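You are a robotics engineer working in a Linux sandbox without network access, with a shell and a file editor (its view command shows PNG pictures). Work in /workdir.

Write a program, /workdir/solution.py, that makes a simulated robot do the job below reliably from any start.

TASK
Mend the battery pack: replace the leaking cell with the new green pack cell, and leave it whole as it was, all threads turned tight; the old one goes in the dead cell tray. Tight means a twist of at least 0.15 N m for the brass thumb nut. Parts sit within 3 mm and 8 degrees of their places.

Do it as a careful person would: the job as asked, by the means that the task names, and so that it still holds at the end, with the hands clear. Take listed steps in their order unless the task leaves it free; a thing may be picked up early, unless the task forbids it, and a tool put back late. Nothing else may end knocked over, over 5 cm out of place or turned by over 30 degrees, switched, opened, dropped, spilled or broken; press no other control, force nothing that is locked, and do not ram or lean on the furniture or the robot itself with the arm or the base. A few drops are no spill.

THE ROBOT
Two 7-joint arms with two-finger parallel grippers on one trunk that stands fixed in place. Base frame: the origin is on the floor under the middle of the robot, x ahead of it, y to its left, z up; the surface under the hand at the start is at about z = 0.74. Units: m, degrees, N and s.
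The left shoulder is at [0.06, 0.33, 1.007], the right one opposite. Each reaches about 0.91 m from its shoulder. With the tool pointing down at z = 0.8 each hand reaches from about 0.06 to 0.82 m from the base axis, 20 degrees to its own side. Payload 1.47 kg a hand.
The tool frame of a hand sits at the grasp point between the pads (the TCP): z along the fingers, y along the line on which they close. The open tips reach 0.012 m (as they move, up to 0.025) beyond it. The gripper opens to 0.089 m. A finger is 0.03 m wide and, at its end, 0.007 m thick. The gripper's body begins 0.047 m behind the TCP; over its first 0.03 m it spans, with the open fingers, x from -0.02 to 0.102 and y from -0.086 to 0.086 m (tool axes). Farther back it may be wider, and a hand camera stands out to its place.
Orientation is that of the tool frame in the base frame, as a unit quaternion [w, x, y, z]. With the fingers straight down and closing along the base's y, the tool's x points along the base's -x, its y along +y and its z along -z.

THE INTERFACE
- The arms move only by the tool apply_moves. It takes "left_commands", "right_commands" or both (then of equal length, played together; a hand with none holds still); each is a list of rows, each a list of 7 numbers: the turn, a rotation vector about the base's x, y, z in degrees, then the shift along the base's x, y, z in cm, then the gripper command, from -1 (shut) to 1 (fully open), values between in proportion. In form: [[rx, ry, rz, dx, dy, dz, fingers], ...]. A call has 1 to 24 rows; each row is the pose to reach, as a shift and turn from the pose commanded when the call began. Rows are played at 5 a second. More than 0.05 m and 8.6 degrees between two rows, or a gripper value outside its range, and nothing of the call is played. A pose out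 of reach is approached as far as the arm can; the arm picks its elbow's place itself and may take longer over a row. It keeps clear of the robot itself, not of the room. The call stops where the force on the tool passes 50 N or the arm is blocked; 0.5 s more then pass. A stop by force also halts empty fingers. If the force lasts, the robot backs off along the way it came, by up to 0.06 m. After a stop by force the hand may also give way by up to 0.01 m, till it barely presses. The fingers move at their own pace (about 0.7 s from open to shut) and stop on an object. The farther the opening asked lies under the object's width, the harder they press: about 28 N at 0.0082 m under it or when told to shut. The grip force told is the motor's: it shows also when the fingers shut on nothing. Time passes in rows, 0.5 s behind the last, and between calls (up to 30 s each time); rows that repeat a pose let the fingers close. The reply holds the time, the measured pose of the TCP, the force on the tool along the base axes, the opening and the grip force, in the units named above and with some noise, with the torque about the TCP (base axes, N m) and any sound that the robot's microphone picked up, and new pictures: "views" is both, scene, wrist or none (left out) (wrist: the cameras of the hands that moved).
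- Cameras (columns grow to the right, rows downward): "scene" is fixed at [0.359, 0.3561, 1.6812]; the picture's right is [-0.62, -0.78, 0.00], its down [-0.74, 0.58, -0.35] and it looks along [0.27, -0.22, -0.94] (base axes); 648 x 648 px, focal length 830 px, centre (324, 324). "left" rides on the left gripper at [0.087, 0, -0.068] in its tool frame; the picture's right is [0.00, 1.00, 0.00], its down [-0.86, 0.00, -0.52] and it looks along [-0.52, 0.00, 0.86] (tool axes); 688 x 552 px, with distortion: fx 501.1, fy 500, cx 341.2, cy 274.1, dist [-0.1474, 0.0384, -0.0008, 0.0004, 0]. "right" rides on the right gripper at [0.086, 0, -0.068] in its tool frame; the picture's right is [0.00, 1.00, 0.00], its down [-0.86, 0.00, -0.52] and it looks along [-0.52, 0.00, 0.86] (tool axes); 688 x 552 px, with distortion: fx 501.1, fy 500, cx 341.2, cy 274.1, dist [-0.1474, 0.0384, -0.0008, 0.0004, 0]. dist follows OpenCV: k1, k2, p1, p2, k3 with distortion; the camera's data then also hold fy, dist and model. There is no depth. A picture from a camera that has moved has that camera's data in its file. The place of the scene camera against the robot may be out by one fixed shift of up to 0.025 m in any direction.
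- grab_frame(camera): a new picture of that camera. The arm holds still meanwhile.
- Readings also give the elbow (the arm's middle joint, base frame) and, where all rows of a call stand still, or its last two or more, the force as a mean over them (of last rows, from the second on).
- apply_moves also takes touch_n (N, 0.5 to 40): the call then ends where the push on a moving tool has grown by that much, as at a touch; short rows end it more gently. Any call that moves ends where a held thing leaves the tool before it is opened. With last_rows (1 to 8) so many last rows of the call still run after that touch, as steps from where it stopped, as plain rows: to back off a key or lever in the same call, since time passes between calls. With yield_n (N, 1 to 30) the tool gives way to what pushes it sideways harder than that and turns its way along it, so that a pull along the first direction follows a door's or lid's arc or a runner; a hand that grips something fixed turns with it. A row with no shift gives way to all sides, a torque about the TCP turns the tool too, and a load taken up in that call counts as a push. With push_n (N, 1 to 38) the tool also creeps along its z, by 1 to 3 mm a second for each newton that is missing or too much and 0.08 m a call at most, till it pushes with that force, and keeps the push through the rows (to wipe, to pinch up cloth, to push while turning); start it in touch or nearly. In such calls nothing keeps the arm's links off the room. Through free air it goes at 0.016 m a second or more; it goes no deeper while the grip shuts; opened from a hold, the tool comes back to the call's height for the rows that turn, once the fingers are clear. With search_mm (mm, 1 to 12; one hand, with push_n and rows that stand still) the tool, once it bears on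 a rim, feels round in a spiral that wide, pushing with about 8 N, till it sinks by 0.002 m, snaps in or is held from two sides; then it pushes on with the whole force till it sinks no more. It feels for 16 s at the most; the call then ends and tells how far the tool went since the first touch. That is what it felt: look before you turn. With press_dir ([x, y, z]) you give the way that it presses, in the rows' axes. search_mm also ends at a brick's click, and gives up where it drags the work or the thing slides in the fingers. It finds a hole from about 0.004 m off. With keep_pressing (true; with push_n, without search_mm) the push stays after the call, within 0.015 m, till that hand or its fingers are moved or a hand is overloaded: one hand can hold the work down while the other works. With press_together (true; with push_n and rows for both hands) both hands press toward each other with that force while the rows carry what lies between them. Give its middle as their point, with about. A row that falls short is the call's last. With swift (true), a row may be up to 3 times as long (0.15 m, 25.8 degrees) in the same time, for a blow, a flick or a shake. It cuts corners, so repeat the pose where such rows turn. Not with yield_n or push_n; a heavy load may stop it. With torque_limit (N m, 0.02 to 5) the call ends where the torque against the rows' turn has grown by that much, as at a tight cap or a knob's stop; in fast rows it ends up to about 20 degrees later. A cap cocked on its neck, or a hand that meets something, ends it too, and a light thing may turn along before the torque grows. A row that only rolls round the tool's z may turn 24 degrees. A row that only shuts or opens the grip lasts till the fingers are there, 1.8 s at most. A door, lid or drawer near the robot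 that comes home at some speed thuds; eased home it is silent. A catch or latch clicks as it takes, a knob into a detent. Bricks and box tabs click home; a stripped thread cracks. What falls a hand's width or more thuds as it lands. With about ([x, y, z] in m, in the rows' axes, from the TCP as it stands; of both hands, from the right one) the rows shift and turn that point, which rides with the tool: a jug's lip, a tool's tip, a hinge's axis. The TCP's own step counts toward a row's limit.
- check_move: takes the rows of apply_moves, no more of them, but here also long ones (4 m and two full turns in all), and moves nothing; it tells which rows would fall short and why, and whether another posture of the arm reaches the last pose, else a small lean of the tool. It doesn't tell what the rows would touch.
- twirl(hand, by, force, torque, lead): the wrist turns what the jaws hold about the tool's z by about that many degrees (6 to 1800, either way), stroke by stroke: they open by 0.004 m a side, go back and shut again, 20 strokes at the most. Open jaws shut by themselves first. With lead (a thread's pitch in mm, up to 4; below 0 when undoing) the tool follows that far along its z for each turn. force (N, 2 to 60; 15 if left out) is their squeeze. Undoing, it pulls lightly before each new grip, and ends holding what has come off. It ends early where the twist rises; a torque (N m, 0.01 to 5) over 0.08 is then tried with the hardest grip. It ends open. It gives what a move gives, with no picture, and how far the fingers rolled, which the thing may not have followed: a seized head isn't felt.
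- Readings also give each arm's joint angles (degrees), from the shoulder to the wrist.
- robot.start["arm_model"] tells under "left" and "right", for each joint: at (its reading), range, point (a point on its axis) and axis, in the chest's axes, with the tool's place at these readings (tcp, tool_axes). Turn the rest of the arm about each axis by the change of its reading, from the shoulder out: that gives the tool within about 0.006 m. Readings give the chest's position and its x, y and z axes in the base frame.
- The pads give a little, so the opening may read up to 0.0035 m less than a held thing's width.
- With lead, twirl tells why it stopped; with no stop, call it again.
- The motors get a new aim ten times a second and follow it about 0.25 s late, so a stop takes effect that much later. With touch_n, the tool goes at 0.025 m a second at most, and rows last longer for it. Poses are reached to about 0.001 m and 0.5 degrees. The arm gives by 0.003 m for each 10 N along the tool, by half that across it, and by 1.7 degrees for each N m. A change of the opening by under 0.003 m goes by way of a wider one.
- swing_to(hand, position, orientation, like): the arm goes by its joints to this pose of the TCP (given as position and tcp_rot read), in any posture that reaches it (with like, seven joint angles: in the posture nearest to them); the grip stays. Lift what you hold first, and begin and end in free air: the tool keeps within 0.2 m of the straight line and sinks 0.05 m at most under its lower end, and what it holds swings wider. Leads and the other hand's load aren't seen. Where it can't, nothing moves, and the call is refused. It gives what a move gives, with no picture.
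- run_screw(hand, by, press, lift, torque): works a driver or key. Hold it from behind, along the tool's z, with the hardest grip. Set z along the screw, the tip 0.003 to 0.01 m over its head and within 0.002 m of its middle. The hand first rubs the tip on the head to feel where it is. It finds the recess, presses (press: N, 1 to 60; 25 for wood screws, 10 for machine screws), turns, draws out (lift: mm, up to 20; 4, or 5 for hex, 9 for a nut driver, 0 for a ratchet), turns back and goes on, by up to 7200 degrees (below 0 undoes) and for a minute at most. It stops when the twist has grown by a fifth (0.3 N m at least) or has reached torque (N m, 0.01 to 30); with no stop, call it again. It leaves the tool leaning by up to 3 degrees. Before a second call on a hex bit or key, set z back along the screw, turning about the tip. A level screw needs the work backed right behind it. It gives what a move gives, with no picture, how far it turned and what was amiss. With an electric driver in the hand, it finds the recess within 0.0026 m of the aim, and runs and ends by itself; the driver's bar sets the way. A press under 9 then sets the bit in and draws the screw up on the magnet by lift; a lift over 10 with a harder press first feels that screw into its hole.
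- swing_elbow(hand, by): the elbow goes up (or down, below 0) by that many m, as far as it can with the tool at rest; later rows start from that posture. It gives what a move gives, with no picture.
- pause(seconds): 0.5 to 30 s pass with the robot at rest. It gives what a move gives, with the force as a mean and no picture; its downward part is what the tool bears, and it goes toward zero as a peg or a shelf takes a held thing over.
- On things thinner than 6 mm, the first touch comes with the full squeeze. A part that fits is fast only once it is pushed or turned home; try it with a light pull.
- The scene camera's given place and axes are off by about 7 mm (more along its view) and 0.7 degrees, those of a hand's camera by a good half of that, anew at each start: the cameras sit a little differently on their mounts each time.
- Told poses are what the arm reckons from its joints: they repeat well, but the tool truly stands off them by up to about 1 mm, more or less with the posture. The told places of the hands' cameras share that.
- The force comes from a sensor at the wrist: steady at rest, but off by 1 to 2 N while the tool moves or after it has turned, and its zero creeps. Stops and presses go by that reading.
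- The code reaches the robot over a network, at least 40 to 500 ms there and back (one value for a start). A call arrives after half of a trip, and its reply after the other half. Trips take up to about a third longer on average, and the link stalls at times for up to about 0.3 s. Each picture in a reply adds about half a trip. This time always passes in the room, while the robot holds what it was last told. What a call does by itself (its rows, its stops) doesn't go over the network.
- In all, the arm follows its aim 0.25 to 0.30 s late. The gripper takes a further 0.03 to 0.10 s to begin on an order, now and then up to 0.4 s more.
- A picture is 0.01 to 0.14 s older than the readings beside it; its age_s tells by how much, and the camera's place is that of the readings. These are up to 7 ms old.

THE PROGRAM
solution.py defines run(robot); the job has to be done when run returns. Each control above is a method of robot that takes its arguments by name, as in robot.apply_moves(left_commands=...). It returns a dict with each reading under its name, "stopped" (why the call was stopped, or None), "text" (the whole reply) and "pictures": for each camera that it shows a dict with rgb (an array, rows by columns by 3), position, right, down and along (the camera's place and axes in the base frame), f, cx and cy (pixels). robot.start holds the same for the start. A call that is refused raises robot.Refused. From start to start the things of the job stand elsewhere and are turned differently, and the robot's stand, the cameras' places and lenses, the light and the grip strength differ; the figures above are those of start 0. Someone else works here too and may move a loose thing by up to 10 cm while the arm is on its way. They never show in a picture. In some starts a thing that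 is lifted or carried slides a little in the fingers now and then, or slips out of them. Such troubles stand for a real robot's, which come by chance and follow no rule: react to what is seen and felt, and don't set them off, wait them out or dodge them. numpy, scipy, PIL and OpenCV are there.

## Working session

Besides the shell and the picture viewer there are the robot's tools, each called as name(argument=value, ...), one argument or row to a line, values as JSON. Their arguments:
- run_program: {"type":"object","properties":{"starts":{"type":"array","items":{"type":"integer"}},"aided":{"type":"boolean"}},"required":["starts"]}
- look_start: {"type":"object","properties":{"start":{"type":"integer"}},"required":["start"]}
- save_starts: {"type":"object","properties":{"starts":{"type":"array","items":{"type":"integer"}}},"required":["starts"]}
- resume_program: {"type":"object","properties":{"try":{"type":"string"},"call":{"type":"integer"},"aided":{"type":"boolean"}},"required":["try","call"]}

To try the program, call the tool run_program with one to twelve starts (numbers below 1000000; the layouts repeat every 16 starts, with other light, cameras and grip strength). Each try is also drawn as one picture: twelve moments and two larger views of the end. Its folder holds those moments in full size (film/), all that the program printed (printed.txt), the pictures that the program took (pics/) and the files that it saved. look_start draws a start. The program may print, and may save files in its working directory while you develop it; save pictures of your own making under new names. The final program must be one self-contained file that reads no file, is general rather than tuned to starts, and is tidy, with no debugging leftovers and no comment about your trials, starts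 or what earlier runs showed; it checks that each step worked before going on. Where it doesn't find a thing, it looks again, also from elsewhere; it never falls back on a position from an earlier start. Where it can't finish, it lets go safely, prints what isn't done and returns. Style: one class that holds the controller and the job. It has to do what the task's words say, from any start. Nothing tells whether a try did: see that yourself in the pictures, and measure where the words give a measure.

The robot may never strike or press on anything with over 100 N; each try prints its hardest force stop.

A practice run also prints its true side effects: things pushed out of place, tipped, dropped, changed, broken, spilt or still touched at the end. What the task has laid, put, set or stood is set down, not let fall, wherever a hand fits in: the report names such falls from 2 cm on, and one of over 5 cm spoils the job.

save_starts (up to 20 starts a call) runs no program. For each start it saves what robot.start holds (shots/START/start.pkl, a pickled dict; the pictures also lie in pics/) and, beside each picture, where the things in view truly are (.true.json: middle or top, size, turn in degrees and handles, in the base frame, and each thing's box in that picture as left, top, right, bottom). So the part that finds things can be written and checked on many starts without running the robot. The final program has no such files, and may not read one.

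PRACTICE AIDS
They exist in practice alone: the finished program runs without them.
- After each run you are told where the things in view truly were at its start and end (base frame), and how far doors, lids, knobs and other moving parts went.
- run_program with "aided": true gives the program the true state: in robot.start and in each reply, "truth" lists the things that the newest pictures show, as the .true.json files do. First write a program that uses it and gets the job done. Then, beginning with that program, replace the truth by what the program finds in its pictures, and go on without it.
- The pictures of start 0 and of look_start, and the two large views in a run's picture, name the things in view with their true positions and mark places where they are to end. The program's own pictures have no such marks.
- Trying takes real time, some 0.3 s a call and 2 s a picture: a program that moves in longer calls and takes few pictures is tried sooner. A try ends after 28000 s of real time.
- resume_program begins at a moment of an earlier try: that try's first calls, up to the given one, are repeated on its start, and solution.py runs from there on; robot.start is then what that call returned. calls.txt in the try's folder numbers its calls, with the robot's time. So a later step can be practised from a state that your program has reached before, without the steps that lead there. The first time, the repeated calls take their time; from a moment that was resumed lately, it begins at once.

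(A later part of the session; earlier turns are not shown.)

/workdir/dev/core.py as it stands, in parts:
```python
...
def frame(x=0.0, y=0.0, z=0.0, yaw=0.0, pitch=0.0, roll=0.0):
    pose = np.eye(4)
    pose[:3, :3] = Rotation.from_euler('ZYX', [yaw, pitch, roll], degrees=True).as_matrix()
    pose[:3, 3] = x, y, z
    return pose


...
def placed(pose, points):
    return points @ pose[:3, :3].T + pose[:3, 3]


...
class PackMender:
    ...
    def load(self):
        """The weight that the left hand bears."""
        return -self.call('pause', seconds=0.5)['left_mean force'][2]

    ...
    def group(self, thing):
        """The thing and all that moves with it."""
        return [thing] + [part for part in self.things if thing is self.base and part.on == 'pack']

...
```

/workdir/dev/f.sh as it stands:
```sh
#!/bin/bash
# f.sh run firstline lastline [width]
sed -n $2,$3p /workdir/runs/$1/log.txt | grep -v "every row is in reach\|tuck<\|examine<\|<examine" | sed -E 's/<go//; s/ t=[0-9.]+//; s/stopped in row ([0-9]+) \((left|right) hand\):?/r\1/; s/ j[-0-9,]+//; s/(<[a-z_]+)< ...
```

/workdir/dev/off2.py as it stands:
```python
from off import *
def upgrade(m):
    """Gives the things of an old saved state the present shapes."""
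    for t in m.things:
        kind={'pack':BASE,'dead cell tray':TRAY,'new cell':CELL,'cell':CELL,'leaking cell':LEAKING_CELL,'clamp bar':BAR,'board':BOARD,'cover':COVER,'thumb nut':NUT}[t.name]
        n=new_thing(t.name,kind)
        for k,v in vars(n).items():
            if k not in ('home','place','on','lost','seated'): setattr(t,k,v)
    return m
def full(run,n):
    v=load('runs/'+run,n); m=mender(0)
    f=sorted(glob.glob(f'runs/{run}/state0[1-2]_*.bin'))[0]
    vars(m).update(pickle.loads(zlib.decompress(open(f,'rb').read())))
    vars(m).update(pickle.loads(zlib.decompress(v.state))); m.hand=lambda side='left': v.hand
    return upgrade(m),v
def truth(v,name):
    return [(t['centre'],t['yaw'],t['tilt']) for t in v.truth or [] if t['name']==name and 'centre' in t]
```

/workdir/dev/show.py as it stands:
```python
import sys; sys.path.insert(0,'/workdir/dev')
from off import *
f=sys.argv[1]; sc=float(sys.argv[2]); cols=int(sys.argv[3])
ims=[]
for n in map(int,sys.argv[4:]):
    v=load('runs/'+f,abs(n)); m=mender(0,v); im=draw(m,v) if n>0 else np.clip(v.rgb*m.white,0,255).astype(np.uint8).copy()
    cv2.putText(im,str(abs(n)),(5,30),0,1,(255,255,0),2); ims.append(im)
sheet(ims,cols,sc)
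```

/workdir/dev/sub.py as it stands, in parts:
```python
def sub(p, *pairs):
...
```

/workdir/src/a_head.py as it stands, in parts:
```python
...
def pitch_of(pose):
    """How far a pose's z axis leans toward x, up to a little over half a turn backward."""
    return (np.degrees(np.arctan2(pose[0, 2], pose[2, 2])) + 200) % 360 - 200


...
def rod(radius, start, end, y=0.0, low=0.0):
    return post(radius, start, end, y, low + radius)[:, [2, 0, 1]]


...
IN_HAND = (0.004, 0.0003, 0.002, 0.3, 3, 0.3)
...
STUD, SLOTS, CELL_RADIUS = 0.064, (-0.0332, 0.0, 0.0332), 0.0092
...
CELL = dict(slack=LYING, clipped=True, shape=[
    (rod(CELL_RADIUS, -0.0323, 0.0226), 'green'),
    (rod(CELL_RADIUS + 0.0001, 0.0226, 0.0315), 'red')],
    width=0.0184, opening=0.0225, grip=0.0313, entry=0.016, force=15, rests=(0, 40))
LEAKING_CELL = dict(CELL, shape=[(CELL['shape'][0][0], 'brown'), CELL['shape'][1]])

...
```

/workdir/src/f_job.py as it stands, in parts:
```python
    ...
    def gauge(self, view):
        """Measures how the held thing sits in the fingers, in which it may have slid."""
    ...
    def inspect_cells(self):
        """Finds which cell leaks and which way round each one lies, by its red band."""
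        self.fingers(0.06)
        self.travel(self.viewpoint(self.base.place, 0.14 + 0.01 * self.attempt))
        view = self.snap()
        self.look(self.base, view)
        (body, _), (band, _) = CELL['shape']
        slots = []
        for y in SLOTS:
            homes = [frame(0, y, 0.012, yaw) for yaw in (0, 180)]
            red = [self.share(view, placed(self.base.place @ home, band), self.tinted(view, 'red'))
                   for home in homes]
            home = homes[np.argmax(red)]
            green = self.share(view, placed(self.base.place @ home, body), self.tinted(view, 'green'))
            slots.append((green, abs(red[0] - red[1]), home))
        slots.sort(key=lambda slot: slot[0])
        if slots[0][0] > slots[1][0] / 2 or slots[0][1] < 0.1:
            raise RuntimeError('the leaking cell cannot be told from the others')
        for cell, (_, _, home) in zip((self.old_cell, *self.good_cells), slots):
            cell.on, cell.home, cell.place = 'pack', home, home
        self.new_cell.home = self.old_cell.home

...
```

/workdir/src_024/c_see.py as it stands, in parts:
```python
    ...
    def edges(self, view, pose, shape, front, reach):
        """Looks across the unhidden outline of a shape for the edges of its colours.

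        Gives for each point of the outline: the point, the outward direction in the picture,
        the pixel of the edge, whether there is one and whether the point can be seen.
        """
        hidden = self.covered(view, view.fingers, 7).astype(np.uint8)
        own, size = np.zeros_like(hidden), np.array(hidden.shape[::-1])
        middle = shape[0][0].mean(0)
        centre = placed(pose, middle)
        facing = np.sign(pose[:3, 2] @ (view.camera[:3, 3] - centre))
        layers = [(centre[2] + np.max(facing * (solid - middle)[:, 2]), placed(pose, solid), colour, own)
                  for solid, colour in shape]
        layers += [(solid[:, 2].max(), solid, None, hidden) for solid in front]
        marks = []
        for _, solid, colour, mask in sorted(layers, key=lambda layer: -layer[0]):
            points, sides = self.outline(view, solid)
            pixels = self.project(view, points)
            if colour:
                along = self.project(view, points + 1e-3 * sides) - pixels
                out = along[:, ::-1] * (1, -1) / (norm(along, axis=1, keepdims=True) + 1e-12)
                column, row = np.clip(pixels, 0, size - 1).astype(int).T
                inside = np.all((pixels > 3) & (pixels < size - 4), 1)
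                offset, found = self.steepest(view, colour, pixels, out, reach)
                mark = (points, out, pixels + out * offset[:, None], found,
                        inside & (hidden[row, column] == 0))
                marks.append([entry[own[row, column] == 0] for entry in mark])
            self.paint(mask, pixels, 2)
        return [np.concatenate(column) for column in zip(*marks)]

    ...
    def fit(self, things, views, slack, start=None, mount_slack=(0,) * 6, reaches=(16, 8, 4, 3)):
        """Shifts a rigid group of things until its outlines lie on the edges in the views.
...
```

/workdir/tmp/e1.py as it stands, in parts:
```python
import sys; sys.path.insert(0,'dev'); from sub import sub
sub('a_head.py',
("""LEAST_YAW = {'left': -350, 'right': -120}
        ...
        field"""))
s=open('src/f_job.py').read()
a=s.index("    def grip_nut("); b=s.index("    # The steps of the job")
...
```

run_program(
  starts=[14,2],
  aided=true,
)

```text
start 14: the program ran to its end; ended at 2351 s after 1271 calls; force stops 0; side effects: none; picture: runs/025_start14/film.png
truly, at the start (base frame, m): battery pack base middle [0.423, 0.2, 0.776], turned -132.0 degrees; battery pack cover middle [0.423, 0.2, 0.789], turned -132.0 degrees; green pack cell middle [0.689, 0.297, 0.749], turned -114.0 degrees; brass thumb nut middle [0.466, 0.248, 0.809], turned -132.0 degrees; brass thumb nut middle [0.38, 0.153, 0.809], turned -132.0 degrees; dead cell tray top [0.606, 0.445, 0.744], turned 90.0 degrees; yellow rig plug middle [0.519, -0.044, 0.745], turned 90.0 degrees; battery box switch middle [0.636, -0.069, 0.827], turned to -12.0 degrees (shut -12.0, open 12.0); yellow banana lead middle [0.408, -0.07, 0.742]; yellow rig plug middle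 [0.519, -0.096, 0.745], turned 90.0 degrees; battery box middle [0.666, -0.07, 0.782], turned -90.0 degrees; black rig plug middle [0.527, -0.154, 0.745], turned 90.0 degrees; black banana lead middle [0.416, -0.18, 0.742]; spare cell holder middle [0.616, 0.32, 0.749], turned -90.0 degrees; black rig plug middle [0.527, -0.206, 0.745], turned 90.0 degrees; ammeter middle [0.666, -0.202, 0.802], turned -90.0 degrees
truly, at the end (base frame, m): battery pack cover middle [0.424, 0.198, 0.789], turned 48.0 degrees; brass thumb nut middle [0.383, 0.15, 0.809], turned -75.0 degrees; brass thumb nut middle [0.468, 0.246, 0.809], turned -11.0 degrees; leaking cell middle [0.607, 0.43, 0.753], turned 90.0 degrees; dead cell tray top [0.606, 0.445, 0.744], turned 90.0 degrees; spare cell holder middle [0.616, 0.32, 0.749], turned -90.0 degrees; yellow rig plug middle [0.519, -0.044, 0.745], turned 90.0 degrees; yellow banana lead middle [0.408, -0.07, 0.742]; red rig plug middle [0.523, -0.265, 0.745], turned 90.0 degrees; battery box switch middle [0.636, -0.069, 0.827], turned to -12.0 degrees (shut -12.0, open 12.0); dead cell tray middle [0.606, 0.445, 0.752], turned -90.0 degrees; black banana lead middle [0.416, -0.18, 0.742]; black rig plug middle [0.527, -0.206, 0.745], turned 90.0 degrees; yellow rig plug middle [0.519, -0.096, 0.745], turned 90.0 degrees; converter middle [0.666, -0.358, 0.787], turned -90.0 degrees; ammeter middle [0.666, -0.202, 0.802], turned -90.0 degrees
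truly, parts that move: battery box switch turns from -12 (shut) to 12 (open) degrees: -12 at the start, -12 to -12 on the way, -12 at the end
Trying to take off the thumb nut: the thumb nut slipped out of the fingers
Trying to fit the new cell: the new cell does not sit in its place
Trying to fit the new cell: the new cell slipped out of the fingers
Trying to fit the new cell: the new cell does not sit in its place
Trying to fit the new cell: something is in the way of the new cell
Trying to fit the clamp bar: the clamp bar is not where it was
Trying to tighten the thumb nut: the thumb nut slipped out of the fingers
Trying to tighten the thumb nut: the thumb nut slipped out of the fingers
Trying to tighten the thumb nut: the thumb nut is not where it was
Trying to tighten the thumb nut: the left hand fell short of its goal
Trying to tighten the thumb nut: the thumb nut does not go into its place
The pack is mended.

start 2: the program ran to its end; ended at 928 s after 545 calls; force stops 0; side effects: pack cell bad was dropped, not set down; picture: runs/025_start2/film.png
truly, at the start (base frame, m): battery pack base middle [0.459, 0.239, 0.776], turned -100.0 degrees; battery pack cover middle [0.459, 0.239, 0.789], turned -100.0 degrees; green pack cell middle [0.581, 0.16, 0.749], turned -85.0 degrees; brass thumb nut middle [0.471, 0.302, 0.809], turned -100.0 degrees; brass thumb nut middle [0.448, 0.176, 0.809], turned -100.0 degrees; dead cell tray top [0.606, 0.445, 0.744], turned 90.0 degrees; yellow banana lead middle [0.408, -0.07, 0.742]; yellow rig plug middle [0.519, -0.044, 0.745], turned 90.0 degrees; battery box switch middle [0.636, -0.069, 0.827], turned to -12.0 degrees (shut -12.0, open 12.0); yellow rig plug middle [0.519, -0.096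, 0.745], turned 90.0 degrees; black banana lead middle [0.416, -0.18, 0.742]; black rig plug middle [0.527, -0.154, 0.745], turned 90.0 degrees; battery box middle [0.666, -0.07, 0.782], turned -90.0 degrees; black rig plug middle [0.527, -0.206, 0.745], turned 90.0 degrees; dead cell tray middle [0.606, 0.445, 0.752], turned -90.0 degrees; ammeter middle [0.666, -0.202, 0.802], turned -90.0 degrees
truly, at the end (base frame, m): battery pack base middle [0.462, 0.234, 0.776], turned -102.0 degrees; battery pack cover middle [0.46, 0.421, 0.773], turned -180.0 degrees; green pack cell middle [0.429, 0.241, 0.761], turned -102.0 degrees; green pack cell middle [0.581, 0.16, 0.749], turned -85.0 degrees; green pack cell middle [0.494, 0.227, 0.761], turned -102.0 degrees; cell clamp bar middle [0.374, 0.174, 0.745], turned 39.0 degrees; protection board middle [0.39, 0.11, 0.75], turned -30.0 degrees; brass thumb nut middle [0.339, 0.262, 0.747], turned 164.0 degrees; brass thumb nut middle [0.328, 0.191, 0.747], turned 177.0 degrees; leaking cell middle [0.619, 0.361, 0.754], turned 15.0 degrees; dead cell tray top [0.607, 0.447, 0.744], turned 90.0 degrees; spare cell holder middle [0.625, 0.321, 0.749], turned -91.0 degrees; dead cell tray middle [0.607, 0.447, 0.752], turned -90.0 degrees; battery pack leaflet middle [0.81, 0.28, 0.873], turned -87.0 degrees; black banana lead middle [0.416, -0.18, 0.742]; black rig plug middle [0.527, -0.206, 0.745], turned 90.0 degrees
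truly, parts that move: battery box switch turns from -12 (shut) to 12 (open) degrees: -12 at the start, -12 to -12 on the way, -12 at the end
Trying to take off the clamp bar: the clamp bar slipped out of the fingers
Trying to put the leaking cell in the tray: the leaking cell slipped out of the fingers
Trying to put the leaking cell in the tray: something is in the way of the leaking cell
Trying to put the leaking cell in the tray: something is in the way of the leaking cell
Trying to put the leaking cell in the tray: something is in the way of the leaking cell
Trying to put the leaking cell in the tray: something is in the way of the leaking cell
Trying to put the leaking cell in the tray: something is in the way of the leaking cell
Trying to put the leaking cell in the tray: something is in the way of the leaking cell
Trying to put the leaking cell in the tray: something is in the way of the leaking cell
Not done: put the leaking cell in the tray, fit the new cell, fit the clamp bar, fit the clamp bar, fit the board, fit the cover, tighten the thumb nut, tighten the thumb nut, tighten the thumb nut, push the pack back, draw the hands back
```

```bash
cd /workdir; grep -n "== STEP\|TROUBLE\|INJECT" runs/025_start14/log.txt | cut -c1-140; grep -n "fit cover\|gauge cover\|gap of\|top of" runs/025_start14/log.txt | cut -c1-170
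```

```text
1:== STEP 0 look the table over call 0 t=0.0
102:== STEP 1 draw the pack near call 46 t=75.2
103:== STEP 2 take off the thumb nut call 46 t=75.2
172:INJECT thumb nut [0.4676 0.2459 0.8342 | 150.1 0.0 -0.1]
175:TROUBLE the thumb nut slipped out of the fingers
220:== STEP 3 take off the thumb nut call 148 t=263.8
303:== STEP 4 take off the cover call 224 t=408.7
339:== STEP 5 take off the board call 253 t=456.0
381:== STEP 6 take off the clamp bar call 286 t=508.4
419:== STEP 7 take off the clamp bar call 316 t=551.0
456:== STEP 8 find the leaking cell call 345 t=596.5
471:== STEP 9 put the leaking cell in the tray call 349 t=601.6
524:== STEP 10 fit the new cell call 392 t=671.6
567:TROUBLE the new cell does not sit in its place
648:INJECT new cell [0.6801 0.2132 0.8388 | 89.8 -0.2 0.0]
651:TROUBLE the new cell slipped out of the fingers
703:TROUBLE the new cell does not sit in its place
775:TROUBLE something is in the way of the new cell
869:== STEP 11 fit the clamp bar call 670 t=1119.8
880:TROUBLE the clamp bar is not where it was
927:== STEP 12 fit the clamp bar call 714 t=1191.2
967:== STEP 13 fit the board call 744 t=1238.2
1006:== STEP 14 fit the cover call 773 t=1284.8
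1047:== STEP 15 tighten the thumb nut call 805 t=1335.8
1112:INJECT thumb nut [0.4684 0.2398 0.8126 | -165.4 -0.1 -0.0]
1115:TROUBLE the thumb nut slipped out of the fingers
1208:== STEP 16 tighten the thumb nut call 932 t=1629.3
1228:INJECT thumb nut [0.5813 0.2403 0.8722 | -120.1 0.1 0.3]
1231:TROUBLE the thumb nut slipped out of the fingers
1254:TROUBLE the thumb nut is not where it was
1294:TROUBLE the left hand fell short of its goal
1431:TROUBLE the thumb nut does not go into its place
1598:== STEP 17 tighten the thumb nut call 1226 t=2278.8
1632:== STEP 18 push the pack back call 1250 t=2321.6
1657:== STEP 19 draw the hands back call 1270 t=2349.2
78:   top of cover: 0.60 mm
322:   gauge cover v27 [-0.0000 0.0013 -0.0737 | 0.1 -0.0 -0.0] d[0.4 1.3 0.1] sup 0.91 score 297/69
333:   gauge cover v28 [-0.0008 0.0012 -0.0740 | 0.0 -0.1 -0.0] d[-0.8 -0.1 -0.3] sup 0.89 score 287/297
560:   gap of new cell: 0.69 mm
566:   top of new cell: 6.10 mm
696:   gap of new cell: 1.43 mm
702:   top of new cell: 7.60 mm
861:   gap of new cell: 0.97 mm
868:   top of new cell: -1.40 mm
920:   gap of clamp bar: 0.87 mm
926:   top of clamp bar: -0.40 mm
960:   gap of clamp bar: 1.08 mm
966:   top of clamp bar: -0.40 mm
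999:   gap of board: 0.42 mm
1005:   top of board: -0.80 mm
1016:   fit cover(table) v[105] [0.4215 0.3909 0.7406 | -164.9 0.0 0.0] sup 0.83 seen 0.89 d [-0.0004 0.0003 -0.0000 | -0.0 0.0 0.0]
1020:   fit cover(table) v[106] [0.4211 0.3910 0.7406 | -164.9 0.0 0.0] sup 0.77 seen 0.78 d [0.0003 -0.0002 0.0000 | -0.0 0.0 0.0]
1032:   gauge cover v107 [0.0012 0.0012 -0.0738 | -0.0 -0.2 0.0] d[ 0.5  1.2 -0.3] sup 0.94 score 308/308
1038:   gauge cover v108 [0.0013 0.0009 -0.0732 | -0.0 -0.2 -0.1] d[ 0.1 -0.3  0.6] sup 0.93 score 303/303
1040:   gap of cover: 0.16 mm
1046:   top of cover: 0.00 mm
1207:   top of thumb nut: -1.30 mm
1524:   gap of thumb nut: 4.88 mm
1597:   top of thumb nut: -1.20 mm
1631:   top of thumb nut: -1.10 mm
```

View /workdir/runs/025_start14/film.png

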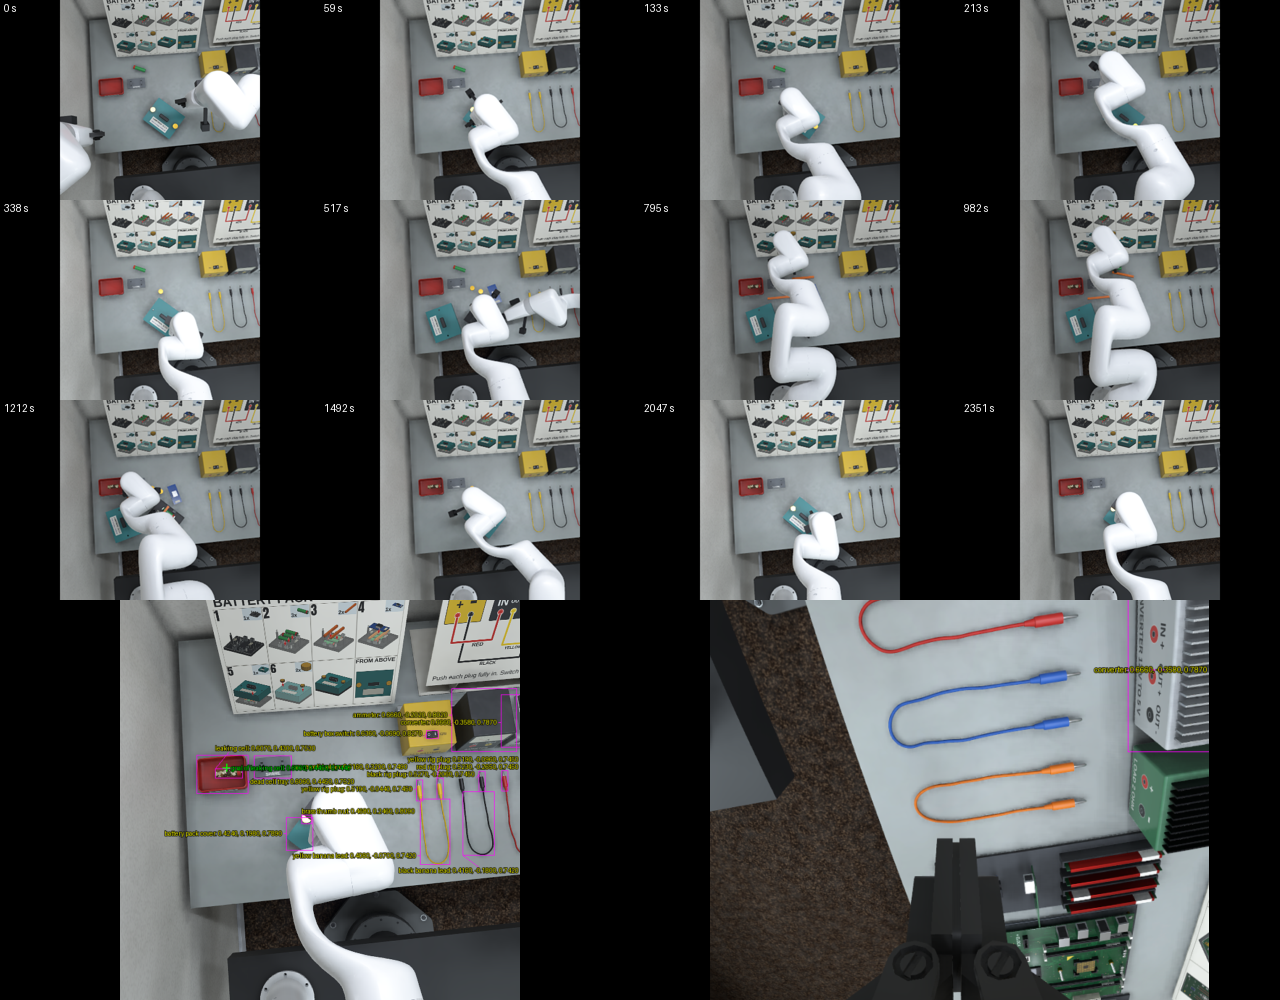

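```bash
cd /workdir && dev/f.sh 025_start14 524 570 160; dev/f.sh 025_start14 684 704 160
```

```text
== STEP 10 fit the new cell call 392
393 fingers<reach_for [2] l[0.6079 0.4439 0.8917 | -164.8 19.7 -0.0] F[0.0, -0.1, -0.2] T0.05 w0.026 sw49
   chose [0.6901 0.2958 0.7719 | -114.3 0.0 0.0] [0.025  0.0229 0.0218 0.0217]
395 move<travel [6] l[0.6594 0.3516 0.8775 | -133.2 7.4 -0.1] F[0.1, -0.2, -0.1] T0.02 w0.026 sw59
397 move<travel [4] l[0.6909 0.2957 0.8704 | -114.4 0.4 -0.2] F[0.0, -0.1, -0.2] T0.01 w0.026 sw37
399 move<travel [2] l[0.6905 0.2961 0.8558 | -114.4 -0.1 0.1] F[-0.2, -0.1, -0.1] T0.0 w0.026 sw29
400 move<travel [5, 8] l[0.6902 0.2958 0.8367 | -114.4 -0.2 0.1] F[0.2, 0.1, 0.1] T0.01 w0.026 sw29
401 VIEW 48 look<reach_for
   fit new cell(table) v[48] [0.6900 0.2963 0.7404 | 65.7 -0.3 0.0] sup 0.87 seen 1.00 d [0.0004 0.0003 -0.0002 | -0.0 -0.2 -0.0]
402 move<creep [15, 2.5] l[0.6890 0.2963 0.7717 | -114.0 0.3 -0.1] F[0.0, 0.0, 0.0] T0.0 w0.026 sw29
403 VIEW 49 look<reach_for
   fit new cell(table) v[49] [0.6899 0.2960 0.7404 | 65.7 -0.1 0.0] sup 0.50 seen 1.00 d [-0.0003 -0.0001 0.0001 | 0.0 0.2 0.0]
404 move<settle [2] l[0.6903 0.2957 0.7720 | -114.5 0.3 -0.1] F[0.1, -0.1, 0.0] T0.0 w0.026 sw29
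405 load<grip pause[0.5] l[0.6903 0.2958 0.7721 | -114.5 0.3 -0.1] F[0.0, -0.3, 0.1] T0.0 w0.026 sw29
406 fingers<grip [2] l[0.6903 0.2957 0.7720 | -114.5 0.3 -0.1] F[-0.1, -0.3, 0.0] T0.0 w0.0184 sw29
407 feel<pick_up [17, 20] l[0.6909 0.2962 0.7921 | -114.5 0.3 -0.1] F[0.0, 0.1, -0.6] T0.0 w0.018 sw29
408 load<pick_up pause[0.5] l[0.6907 0.2962 0.7919 | -114.5 0.3 -0.1] F[-0.1, 0.0, -0.6] T0.0 w0.018 sw29
409 move<pick_up [2] l[0.6908 0.2962 0.8026 | -114.5 0.3 -0.1] F[0.1, -0.1, -0.5] T-0.01 w0.018 sw29
410 move<travel [6] l[0.6904 0.2960 0.8707 | -114.4 0.3 -0.1] F[0.0, 0.1, -0.8] T-0.01 w0.018 sw28
412 move<travel [21] l[0.4365 0.2039 0.8707 | -130.1 0.1 0.0] F[0.3, -0.1, -0.6] T0.01 w0.018 sw56
413 move<travel [2] l[0.4253 0.1992 0.8700 | -131.5 0.2 0.2] F[0.1, 0.0, -0.6] T0.0 w0.018 sw56
414 VIEW 50 aim<seat
   gauge new cell v50 [0.0032 0.0007 -0.0343 | 179.9 1.9 -0.0] d[ 3.1  0.7 -2.7] sup 0.62 score 23/25
   fit pack(table) v[50] [0.4249 0.1959 0.7406 | -132.3 0.0 0.0] sup 0.77 seen 0.78 d [0.0020 0.0019 0.0000 | -1.0 0.0 0.0]
415 move<settle [2] l[0.4253 0.1976 0.8700 | -132.1 2.0 -0.2] F[0.2, 0.1, -0.5] T0.01 w0.018 sw57
416 move<settle [2] l[0.4263 0.1977 0.8688 | -131.9 1.8 -0.2] F[0.3, 0.0, -0.6] T0.01 w0.018 sw57
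418 move<creep [14, 2.5] l[0.4251 0.1982 0.8057 | -132.5 2.0 0.1] F[0.2, 0.0, -0.4] T0.02 w0.018 sw22
419 VIEW 51 aim<seat
   gauge new cell v51 [0.0031 0.0010 -0.0344 | 179.9 2.0 -0.0] d[-0.1  0.3 -0.1] sup 0.60 score 20/18
   fit pack(table) v[51] [0.4248 0.1957 0.7406 | -132.2 0.0 0.0] sup 0.74 seen 0.62 d [0.0002 0.0000 0.0000 | 0.0 0.0 0.0]
420 feel<seat [24, 15] l[0.4250 0.1973 0.7878 | -132.3 1.8 -0.1] F[-0.3, -2.3, 0.3] T-0.04 w0.018 sw22 STOP r17
   gap of new cell: 0.69 mm
421 fingers<release [2] l[0.4252 0.1984 0.7878 | -132.3 1.8 -0.1] F[0.2, -0.2, -0.1] T0.0 w0.022 sw22
422 move<touch_top [2] l[0.4251 0.1950 0.8078 | -132.4 0.0 0.0] F[0.0, 0.3, 0.2] T-0.01 w0.022 sw21
423 fingers<touch_top [2] l[0.4251 0.1951 0.8078 | -132.4 0.0 0.0] F[-0.1, 0.1, 0.1] T0.0 w0.0 sw21
424 feel<touch_top [24, 15] l[0.4256 0.1943 0.8020 | -132.4 0.1 0.0] F[0.2, -0.2, 0.3] T-0.01 w0.0 sw21 STOP r10
425 move<touch_top [3] l[0.4242 0.1964 0.8156 | -132.4 0.0 0.0] F[-0.2, 0.0, 0.0] T-0.01 w0.0 sw21
   top of new cell: 6.10 mm
TROUBLE the new cell does not sit in its place
426 fingers<recover [2] l[0.4242 0.1964 0.8155 | -132.4 0.0 0.0] F[-0.1, -0.3, 0.1] T-0.01 w0.004 sw21
427 move<recover [11] l[0.4244 0.1968 0.9112 | -132.4 0.0 0.0] F[-0.1, 0.1, -0.1] T0.0 w0.004 sw30
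428 move<travel [3] l[0.4389 0.2099 0.9405 | -134.8 -0.1 -0.3] F[0.1, -0.1, -0.1] T-0.01 w0.004 sw30
523 move<travel [15] l[0.4292 0.1995 0.8706 | -132.8 -9.9 -0.2] F[0.1, 0.1, -0.7] T0.01 w0.0184 sw57
524 VIEW 66 aim<seat
   gauge new cell v66 [0.0041 0.0005 -0.0359 | 180.0 -8.0 -0.0] d[ 5.2  0.5 -4.9] sup 0.44 score 9/12
   fit pack(table) v[66] [0.4254 0.1950 0.7406 | -134.0 0.0 0.0] sup 0.78 seen 0.68 d [0.0015 0.0009 0.0000 | -1.2 0.0 0.0]
525 move<settle [2] l[0.4311 0.2020 0.8694 | -133.9 -7.8 0.2] F[-0.1, 0.0, -0.5] T0.02 w0.0184 sw58
527 move<creep [14, 2.5] l[0.4312 0.2014 0.8067 | -133.9 -8.1 0.4] F[0.1, 0.2, -0.3] T-0.01 w0.0184 sw24
528 VIEW 67 aim<seat
   gauge new cell v67 [0.0037 0.0007 -0.0357 | -179.9 -7.9 -0.0] d[-0.4  0.2  0.2] sup 0.51 score 11/6
   fit pack(table) v[67] [0.4246 0.1943 0.7406 | -134.0 0.0 0.0] sup 0.54 seen 0.63 d [0.0010 -0.0001 0.0000 | 0.0 0.0 0.0]
529 move<settle [2] l[0.4304 0.2014 0.8067 | -134.3 -8.1 -0.3] F[0.2, 0.1, -0.3] T0.0 w0.0184 sw25
530 feel<seat [24, 15] l[0.4303 0.2008 0.7889 | -134.4 -7.8 -0.4] F[-0.6, 0.2, 1.2] T0.01 w0.018 sw25 STOP r18
   gap of new cell: 1.43 mm
531 fingers<release [2] l[0.4303 0.2008 0.7889 | -134.4 -7.8 -0.4] F[-0.3, -0.2, -0.1] T0.0 w0.022 sw25
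532 move<touch_top [3] l[0.4240 0.1947 0.8075 | -134.4 -0.2 0.3] F[-0.4, -0.3, -0.3] T0.0 w0.022 sw27
533 fingers<touch_top [2] l[0.4247 0.1945 0.8076 | -134.4 -0.2 0.3] F[-0.1, 0.1, 0.0] T0.0 w0.0 sw27
534 feel<touch_top [24, 15] l[0.4254 0.1939 0.8035 | -134.2 0.1 0.4] F[-0.8, 0.0, 1.7] T-0.01 w0.0 sw27 STOP r9 
535 move<touch_top [3] l[0.4235 0.1951 0.8156 | -134.2 -0.3 0.0] F[-0.1, 0.1, -0.3] T0.0 w0.0 sw27
   top of new cell: 7.60 mm
TROUBLE the new cell does not sit in its place
536 fingers<recover [2] l[0.4236 0.1951 0.8156 | -134.2 -0.3 0.0] F[-0.2, 0.0, -0.2] T0.0 w0.004 sw27
```

```bash
cd /workdir && cat > tmp/t8.py <<'E'
import sys,re; sys.path.insert(0,'dev')
from off2 import *
import glob,os,collections
res=collections.defaultdict(list)
TN={'cover': 'battery pack cover', 'thumb nut': 'brass thumb nut', 'board': 'protection board', 'clamp bar': 'cell clamp bar', 'new cell': 'green pack cell','leaking cell':'leaking cell'}
MID={'cover':0.033,'thumb nut':0.0075,'board':0.0103,'clamp bar':0.005,'new cell':0.0092,'leaking cell':0.0092}
for d in sorted(glob.glob('runs/02[345]_start*')):
    L=open(d+'/log.txt').read().split('\n')
    for j,l in enumerate(L):
        mm=re.match(r'   gauge (.*) v(\d+) \[(\S+) (\S+) (\S+) \| (\S+) (\S+) (\S+)\] d\[(.*)\] sup (\S+) score (\S+)/(\S+)',l)
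        if not mm: continue
        name,n=mm.group(1),int(mm.group(2)); P=frame(*map(float,mm.groups()[2:8])); dd=[float(x) for x in mm.group(9).split()]
        v=pickle.load(open(f'{d}/v/{n:03d}.pkl','rb')); H=v['hand']
        c=[t for t in v['truth'] or [] if t['name']==TN[name] and 'centre' in t]
        if not c: continue
        est=placed(H@P,np.array([0,0,MID[name]]))
        t=min(c,key=lambda t:norm(np.array(t['centre'])-est))
        e=H[:3,:3].T@(est-t['centre'])*1e3
        res[name].append([*e,*dd])
        if abs(e[2])>2 or abs(e[0])>3 or abs(dd[2])>2: print(d[5:],name,n,'err',e.round(1),'d',dd,'pitch',mm.group(7),'tilt',t['tilt'],'sup',mm.groups()[9:])
np.set_printoptions(precision=2,suppress=True,linewidth=200)
for k in sorted(res): r=np.array(res[k]); print(k,len(r),r.mean(0),r.std(0))
E
python tmp/t8.py | cut -c1-170; python dev/show.py 025_start14 1 2 49 50 51 66
```

```text
024_start1 cover 27 err [1.3 0.9 0.5] d [-1.7, 0.5, -5.7] pitch 0.4 tilt 16 sup ('0.91', '223', '223')
024_start10 clamp bar 35 err [1.6 1.4 2.1] d [1.8, -0.1, -1.6] pitch -0.0 tilt 1 sup ('1.00', '55', '55')
024_start10 new cell 52 err [1.7 0.5 1.5] d [2.0, 0.3, -2.6] pitch 22.1 tilt 3 sup ('0.78', '40', '41')
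024_start10 clamp bar 57 err [-0.4  1.7  3.2] d [0.1, 0.1, 1.8] pitch 1.8 tilt 0 sup ('0.91', '49', '58')
024_start12 clamp bar 45 err [ 0.1 -1.3  2.1] d [-1.0, -0.9, 0.5] pitch -1.1 tilt 1 sup ('0.93', '48', '48')
024_start12 clamp bar 62 err [-0.7 -1.   3.2] d [-0.0, -0.9, 1.2] pitch -0.4 tilt 90 sup ('0.96', '49', '50')
024_start12 clamp bar 63 err [-0.4 -1.4  3.1] d [-0.0, -0.2, 0.3] pitch -0.4 tilt 90 sup ('1.00', '54', '47')
024_start12 clamp bar 66 err [-0.1 -1.3  3. ] d [0.8, -1.2, 0.6] pitch -10.7 tilt 90 sup ('1.00', '57', '57')
024_start12 clamp bar 67 err [-0.3 -1.5  2.6] d [-0.1, 0.1, 0.4] pitch -10.7 tilt 90 sup ('1.00', '57', '49')
024_start12 clamp bar 68 err [-0.9 -0.9  2.5] d [-0.1, 0.1, -0.2] pitch -10.8 tilt 90 sup ('1.00', '55', '54')
024_start12 clamp bar 69 err [-1.  -1.3  2.8] d [0.3, 0.3, 0.1] pitch -10.7 tilt 90 sup ('1.00', '50', '51')
024_start13 clamp bar 51 err [-0.8  0.8  2.1] d [-0.4, 0.9, 0.9] pitch 10.2 tilt 91 sup ('1.00', '54', '53')
024_start13 clamp bar 88 err [-0.6  0.5  2.7] d [-0.6, -0.1, 0.2] pitch 8.9 tilt 89 sup ('1.00', '51', '51')
024_start15 new cell 45 err [ 3.2 -0.4  0.6] d [2.0, 0.1, -0.3] pitch -16.1 tilt 2 sup ('0.64', '24', '23')
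024_start15 clamp bar 49 err [-0.8 -1.   2. ] d [0.0, 0.0, 0.8] pitch -0.4 tilt 0 sup ('1.00', '56', '52')
024_start2 clamp bar 88 err [-1.1  0.1  2.2] d [-0.9, -0.2, 0.7] pitch 9.6 tilt 179 sup ('1.00', '48', '48')
024_start2 thumb nut 124 err [0.7 0.7 0.1] d [0.6, 0.3, 2.3] pitch -3.9 tilt 2 sup ('0.56', '16', '10')
024_start2 thumb nut 141 err [-2.1  0.7  2.6] d [-1.3, 0.1, 1.0] pitch -0.1 tilt 0 sup ('0.53', '14', '12')
024_start4 clamp bar 107 err [-1.3  1.4  2.7] d [-0.1, 0.6, 1.1] pitch -0.3 tilt 90 sup ('0.92', '45', '46')
024_start4 clamp bar 108 err [-1.4  0.6  3. ] d [0.1, -0.1, 0.3] pitch -0.7 tilt 90 sup ('1.00', '49', '49')
024_start5 cover 22 err [2.3 0.2 2.2] d [2.9, 0.0, 2.0] pitch -3.1 tilt 0 sup ('0.51', '92', '86')
024_start5 clamp bar 37 err [ 0.4  0.4 -0.9] d [0.4, 0.4, -2.7] pitch -20.2 tilt 1 sup ('0.92', '16', '16')
024_start5 clamp bar 44 err [1.3 1.6 1.2] d [0.1, 0.5, 2.2] pitch -0.1 tilt 0 sup ('0.92', '46', '47')
024_start7 clamp bar 66 err [0.7 0.2 2.2] d [-0.3, -0.1, 0.1] pitch -0.6 tilt 1 sup ('1.00', '46', '43')
024_start8 board 29 err [0.8 1.5 1. ] d [-0.8, 0.6, -7.0] pitch 3.0 tilt 3 sup ('0.93', '109', '109')
024_start8 clamp bar 43 err [ 3.1  1.  -2.5] d [4.0, 1.0, -2.4] pitch 6.6 tilt 3 sup ('0.88', '37', '34')
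024_start8 leaking cell 49 err [10.2  0.4 -7.8] d [9.9, 0.3, -8.2] pitch 4.5 tilt 10 sup ('0.19', '-8', '2')
024_start8 new cell 53 err [ 4.4  0.6 -2. ] d [2.2, 0.4, -2.2] pitch 1.5 tilt 1 sup ('0.60', '21', '26')
024_start8 new cell 54 err [ 3.4  1.6 -1.2] d [-1.0, 0.3, 1.0] pitch 0.8 tilt 2 sup ('0.51', '13', '11')
024_start8 thumb nut 107 err [ 0.  1. -1.] d [-0.5, 0.3, -8.1] pitch 1.3 tilt 1 sup ('0.19', '-5', '17')
025_start14 new cell 50 err [ 3.9  0.8 -2.1] d [3.1, 0.7, -2.7] pitch 1.9 tilt 6 sup ('0.62', '23', '25')
025_start14 new cell 51 err [ 3.2  0.9 -2.5] d [-0.1, 0.3, -0.1] pitch 2.0 tilt 6 sup ('0.60', '20', '18')
025_start14 new cell 55 err [ 7.6  0.4 -6.7] d [5.7, 0.4, -11.2] pitch -7.9 tilt 17 sup ('0.24', '-4', '5')
025_start14 new cell 56 err [ 9.2  0.8 -7. ] d [0.5, 0.1, -0.1] pitch -8.4 tilt 13 sup ('0.52', '14', '10')
025_start14 new cell 66 err [ 5.8  0.3 -4.9] d [5.2, 0.5, -4.9] pitch -8.0 tilt 152 sup ('0.44', '9', '12')
025_start14 new cell 67 err [ 5.5  1.5 -4.8] d [-0.4, 0.2, 0.2] pitch -7.9 tilt 151 sup ('0.51', '11', '6')
025_start14 new cell 71 err [ 8.   0.2 -8.9] d [1.9, 0.3, -9.7] pitch -8.9 tilt 144 sup ('0.31', '1', '13')
025_start14 new cell 72 err [ 9.4  0.5 -7.3] d [0.2, 0.1, 0.9] pitch -9.7 tilt 146 sup ('0.55', '17', '12')
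025_start14 thumb nut 152 err [-2.   1.5  2.1] d [-0.2, -0.0, 0.1] pitch -0.8 tilt 1 sup ('0.59', '16', '13')
025_start14 thumb nut 155 err [0.8 0.5 2.2] d [1.8, -0.2, 0.4] pitch -2.1 tilt 1 sup ('0.51', '8', '9')
025_start2 clamp bar 34 err [-1.4  0.4  2.2] d [-1.0, -0.1, 1.1] pitch -0.2 tilt 0 sup ('0.90', '41', '42')
board 41 [ 0.57  0.43  0.68 -0.16  0.14  0.06] [1.03 0.83 0.45 0.81 0.58 1.2 ]
clamp bar 81 [-0.13  0.3   1.4  -0.2   0.11  0.38] [1.02 0.93 0.93 0.97 0.63 0.79]
cover 45 [0.3  0.36 0.83 0.03 0.16 0.03] [1.02 1.02 0.5  0.87 0.7  0.96]
leaking cell 12 [ 1.6  -0.04 -0.18  0.83  0.13 -0.85] [2.82 0.69 2.4  2.87 0.37 2.26]
new cell 30 [ 2.47  0.19 -1.04  0.6   0.1  -0.81] [2.98 0.88 3.04 1.77 0.46 2.9 ]
thumb nut 272 [ 0.45  0.39  0.47  0.08  0.05 -0.03] [0.94 0.79 0.74 0.62 0.15 0.61]
```

View /workdir/tmp/v.png

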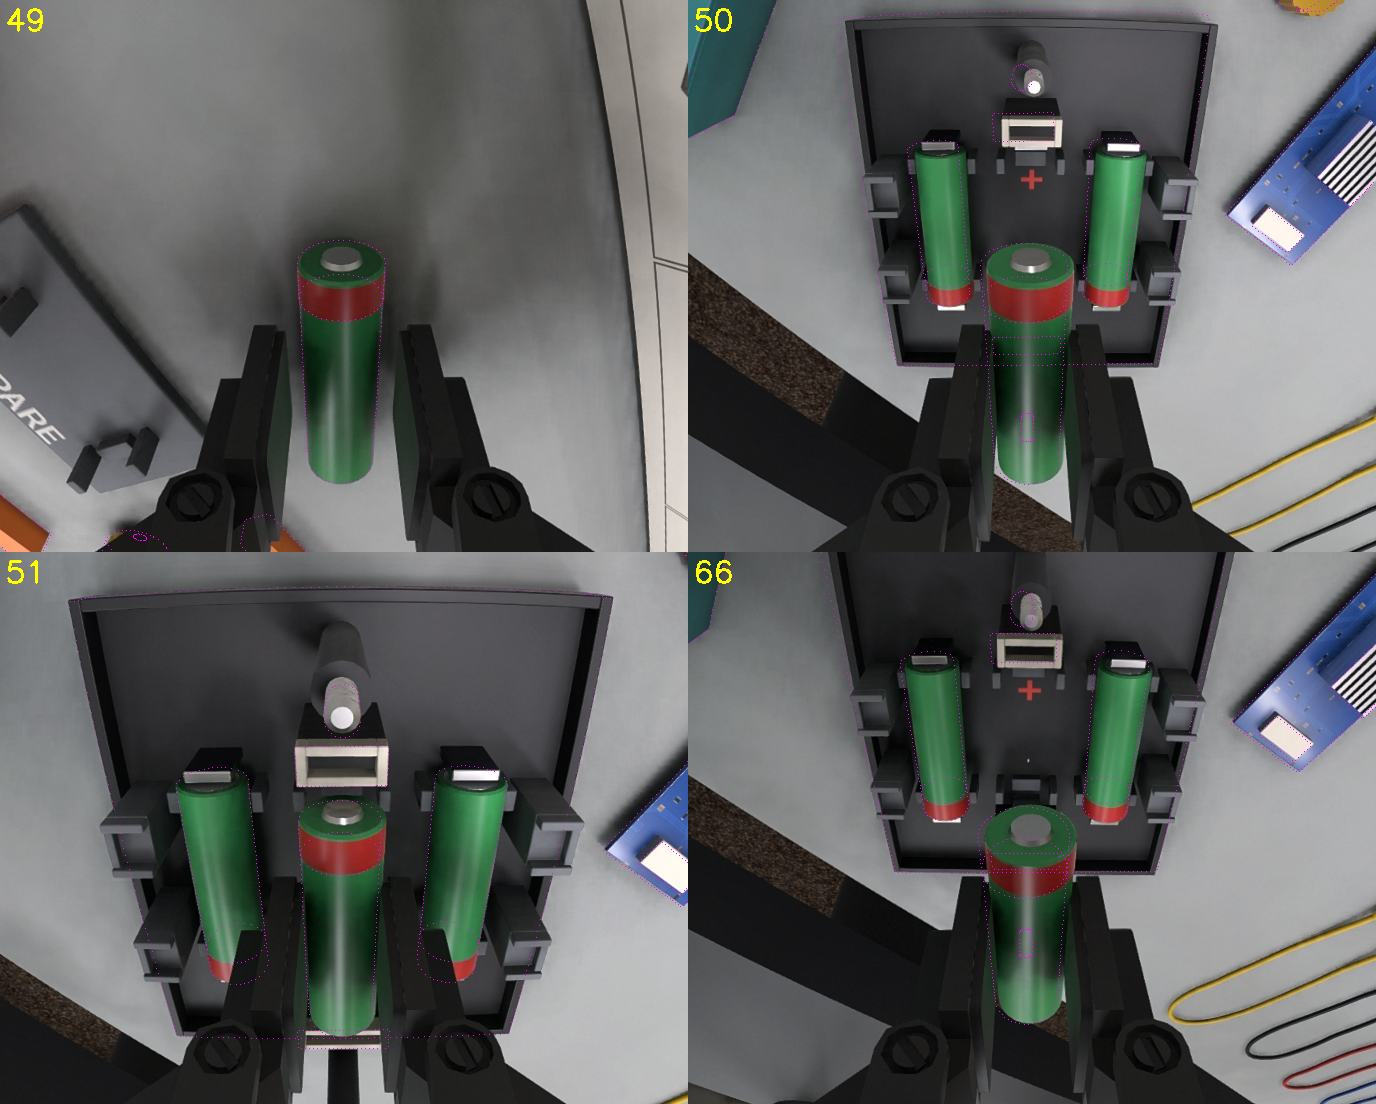

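```bash
cd /workdir && cat > tmp/ed.py <<'E'
import sys; sys.path.insert(0,'dev')
from sub import sub, swap
sub('a_head.py',
("""    (rod(CELL_RADIUS + 0.0001, 0.0226, 0.0315), 'red')],""",
 """    (rod(CELL_RADIUS, 0.0226, 0.0311), 'red'),
    (rod(CELL_RADIUS, 0.0311, 0.0317), 'green')],"""),
("""LEAKING_CELL = dict(CELL, shape=[(CELL['shape'][0][0], 'brown'), CELL['shape'][1]])""",
 """LEAKING_CELL = dict(CELL, shape=[(solid, colour.replace('green', 'brown')) for solid, colour in CELL['shape']])"""))
sub('f_job.py',("(body, _), (band, _) = CELL['shape']","(body, _), (band, _), _ = CELL['shape']"))
sub('c_see.py',
("""        layers = [(centre[2] + np.max(facing * (solid - middle)[:, 2]), placed(pose, solid), colour, own)
                  for solid, colour in shape]
""","""        eye = placed(inv(pose), view.camera[:3, 3])
        # Higher solids hide lower ones, and nearer ones those of the same height.
        layers = [(centre[2] + np.max(facing * (solid - middle)[:, 2]) - 1e-4 * norm(solid.mean(0) - eye),
                   placed(pose, solid), colour, own) for solid, colour in shape]
"""))
E
python tmp/ed.py; python build.py core; cat > tmp/t9.py <<'E'
import sys,re; sys.path.insert(0,'dev')
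from off2 import *
import glob,os,collections,pickle
TN={'new cell': 'green pack cell','leaking cell':'leaking cell'}
cases=[]
for d in sorted(glob.glob('runs/02[345]_start*')):
    L=open(d+'/log.txt').read().split('\n'); last=-9
    for j,l in enumerate(L):
        mm=re.match(r'   gauge (new cell|leaking cell) v(\d+) \[(\S+) (\S+) (\S+) \| (\S+) (\S+) (\S+)\] d\[(.*)\] sup (\S+) score (\S+)/(\S+)',l)
        if not mm: continue
        name,n=mm.group(1),int(mm.group(2))
        first=n!=last+1; last=n
        if first: cases.append((d[5:],name,n,frame(*map(float,mm.groups()[2:8]))))
rows=[]
for run,name,n,P in cases:
    try: m,v=full(run,n)
    except Exception as e: continue
    H=v.hand; c=[t for t in v.truth or [] if t['name']==TN[name] and 'centre' in t]
    if not c: continue
    def err(P):
        est=placed(H@P,np.array([0,0,0.0092])); t=min(c,key=lambda t:norm(np.array(t['centre'])-est))
        return (H[:3,:3].T@(est-t['centre'])*1e3)[[0,2]]
    P0=m.held.place; m.gauge(v); P1=m.held.place
    f=m.fit([m.held],[v],IN_HAND)
    rows.append([*err(P0),*err(P),*err(P1)])
    print(run,name,n,'toward' if P0[0,0]<0 else 'away  ','prior',err(P0).round(1),'old',err(P).round(1),'new',err(P1).round(1),'pitch',round(pitch_of(P0),1),round(pitch_of(P),1),round(pitch_of(P1),1),'sup',round(f.support,2))
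r=np.array(rows); print(r.mean(0).round(2),r.std(0).round(2))
E
python tmp/t9.py
```

```text
1507 lines
024_start10 leaking cell 39 toward prior [2.8 0.9] old [2.7 0.7] new [3.  0.6] pitch -0.3 -0.1 -0.1 sup 0.62
024_start10 leaking cell 48 toward prior [1.9 0.5] old [ 2.  -0.9] new [1.9 0.5] pitch -0.3 -1.3 -0.3 sup 0.29
024_start10 new cell 52 toward prior [-0.   4.1] old [1.7 1.5] new [2.2 1.2] pitch -20.4 -22.1 -22.0 sup 0.87
024_start12 leaking cell 54 toward prior [-0.3  1.1] old [1.6 1.5] new [1.7 1.5] pitch 0.2 0.3 0.5 sup 0.31
024_start12 new cell 58 away   prior [0.6 0.6] old [1.4 1.4] new [1.2 1.9] pitch -0.1 0.4 -0.1 sup 1.0
024_start13 leaking cell 64 toward prior [1.9 0.2] old [ 0.  -0.3] new [ 0.3 -0.4] pitch 0.2 -0.1 -0.0 sup 0.33
024_start13 new cell 68 toward prior [2.1 0.1] old [ 2.1 -0. ] new [1.8 0.5] pitch 0.3 0.1 0.8 sup 1.0
024_start15 leaking cell 40 toward prior [-0.6  0.5] old [-0.6  0.5] new [-0.6  0.5] pitch 0.3 0.3 0.3 sup 0.17
024_start15 new cell 44 away   prior [-0.7 -0.6] old [0.9 0.6] new [2.9 0.3] pitch -19.4 -18.8 -17.8 sup 0.84
024_start2 leaking cell 46 toward prior [-0.6  0.9] old [0.3 1. ] new [-0.6  0.9] pitch 0.2 0.4 0.2 sup 0.27
024_start2 new cell 55 away   prior [1.  0.1] old [0.4 0.7] new [0.2 1.2] pitch -0.3 0.0 -0.5 sup 1.0
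024_start4 leaking cell 61 away   prior [-0.   1.7] old [0.  1.7] new [-0.   1.7] pitch -0.2 -0.2 -0.2 sup 0.19
024_start4 new cell 99 away   prior [2.8 0.6] old [-0.   1.3] new [-0.2  1.9] pitch 10.1 10.7 10.3 sup 1.0
024_start5 leaking cell 50 toward prior [-0.2  0.5] old [-0.2  0.5] new [-0.2  0.5] pitch -0.1 -0.1 -0.1 sup 0.19
024_start5 new cell 54 away   prior [-0.1 -0.2] old [-0.7  1. ] new [-1.   1.8] pitch 0.3 -0.4 -0.5 sup 0.87
024_start7 leaking cell 48 toward prior [1.1 0.5] old [0.6 0.4] new [0.7 0.3] pitch 0.1 0.1 0.2 sup 0.34
024_start7 new cell 57 away   prior [0.8 0. ] old [0.8 0.9] new [0.7 0.1] pitch 19.9 17.5 19.3 sup 0.74
024_start8 leaking cell 49 toward prior [0.9 0.4] old [10.2 -7.8] new [0.9 0.4] pitch -0.3 -4.5 -0.3 sup 0.15
024_start8 new cell 53 toward prior [2.4 0.2] old [ 4.4 -2. ] new [1.6 0.6] pitch -0.1 -1.5 0.4 sup 1.0
025_start14 leaking cell 46 toward prior [0.5 0.7] old [-0.2  0.4] new [0.5 0.7] pitch -0.0 0.1 -0.0 sup 0.29
025_start14 new cell 50 toward prior [1.  0.6] old [ 3.9 -2.1] new [0.9 1. ] pitch -0.2 -1.9 0.5 sup 0.97
025_start14 new cell 55 toward prior [0.6 4.6] old [ 7.6 -6.7] new [0.2 1.2] pitch -0.1 7.9 11.7 sup 0.99
025_start14 new cell 66 toward prior [ 1. -0.] old [ 5.8 -4.9] new [0.3 0.4] pitch 10.0 8.0 10.5 sup 1.0
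025_start14 new cell 71 toward prior [4.7 0.9] old [ 8.  -8.9] new [-0.1  0.2] pitch 0.6 8.9 13.6 sup 0.99
025_start14 new cell 82 away   prior [ 0.1 -0.2] old [ 0.3 -0.5] new [-0.1  0.2] pitch 0.2 -0.1 -0.3 sup 1.0
025_start14 new cell 86 away   prior [0.7 0.3] old [-0.5  0.5] new [-0.6  1. ] pitch -0.2 0.3 -0.2 sup 0.92
[ 0.94  0.74  2.03 -0.75  0.67  0.8 ] [1.26 1.15 2.87 2.91 1.06 0.6 ]
```

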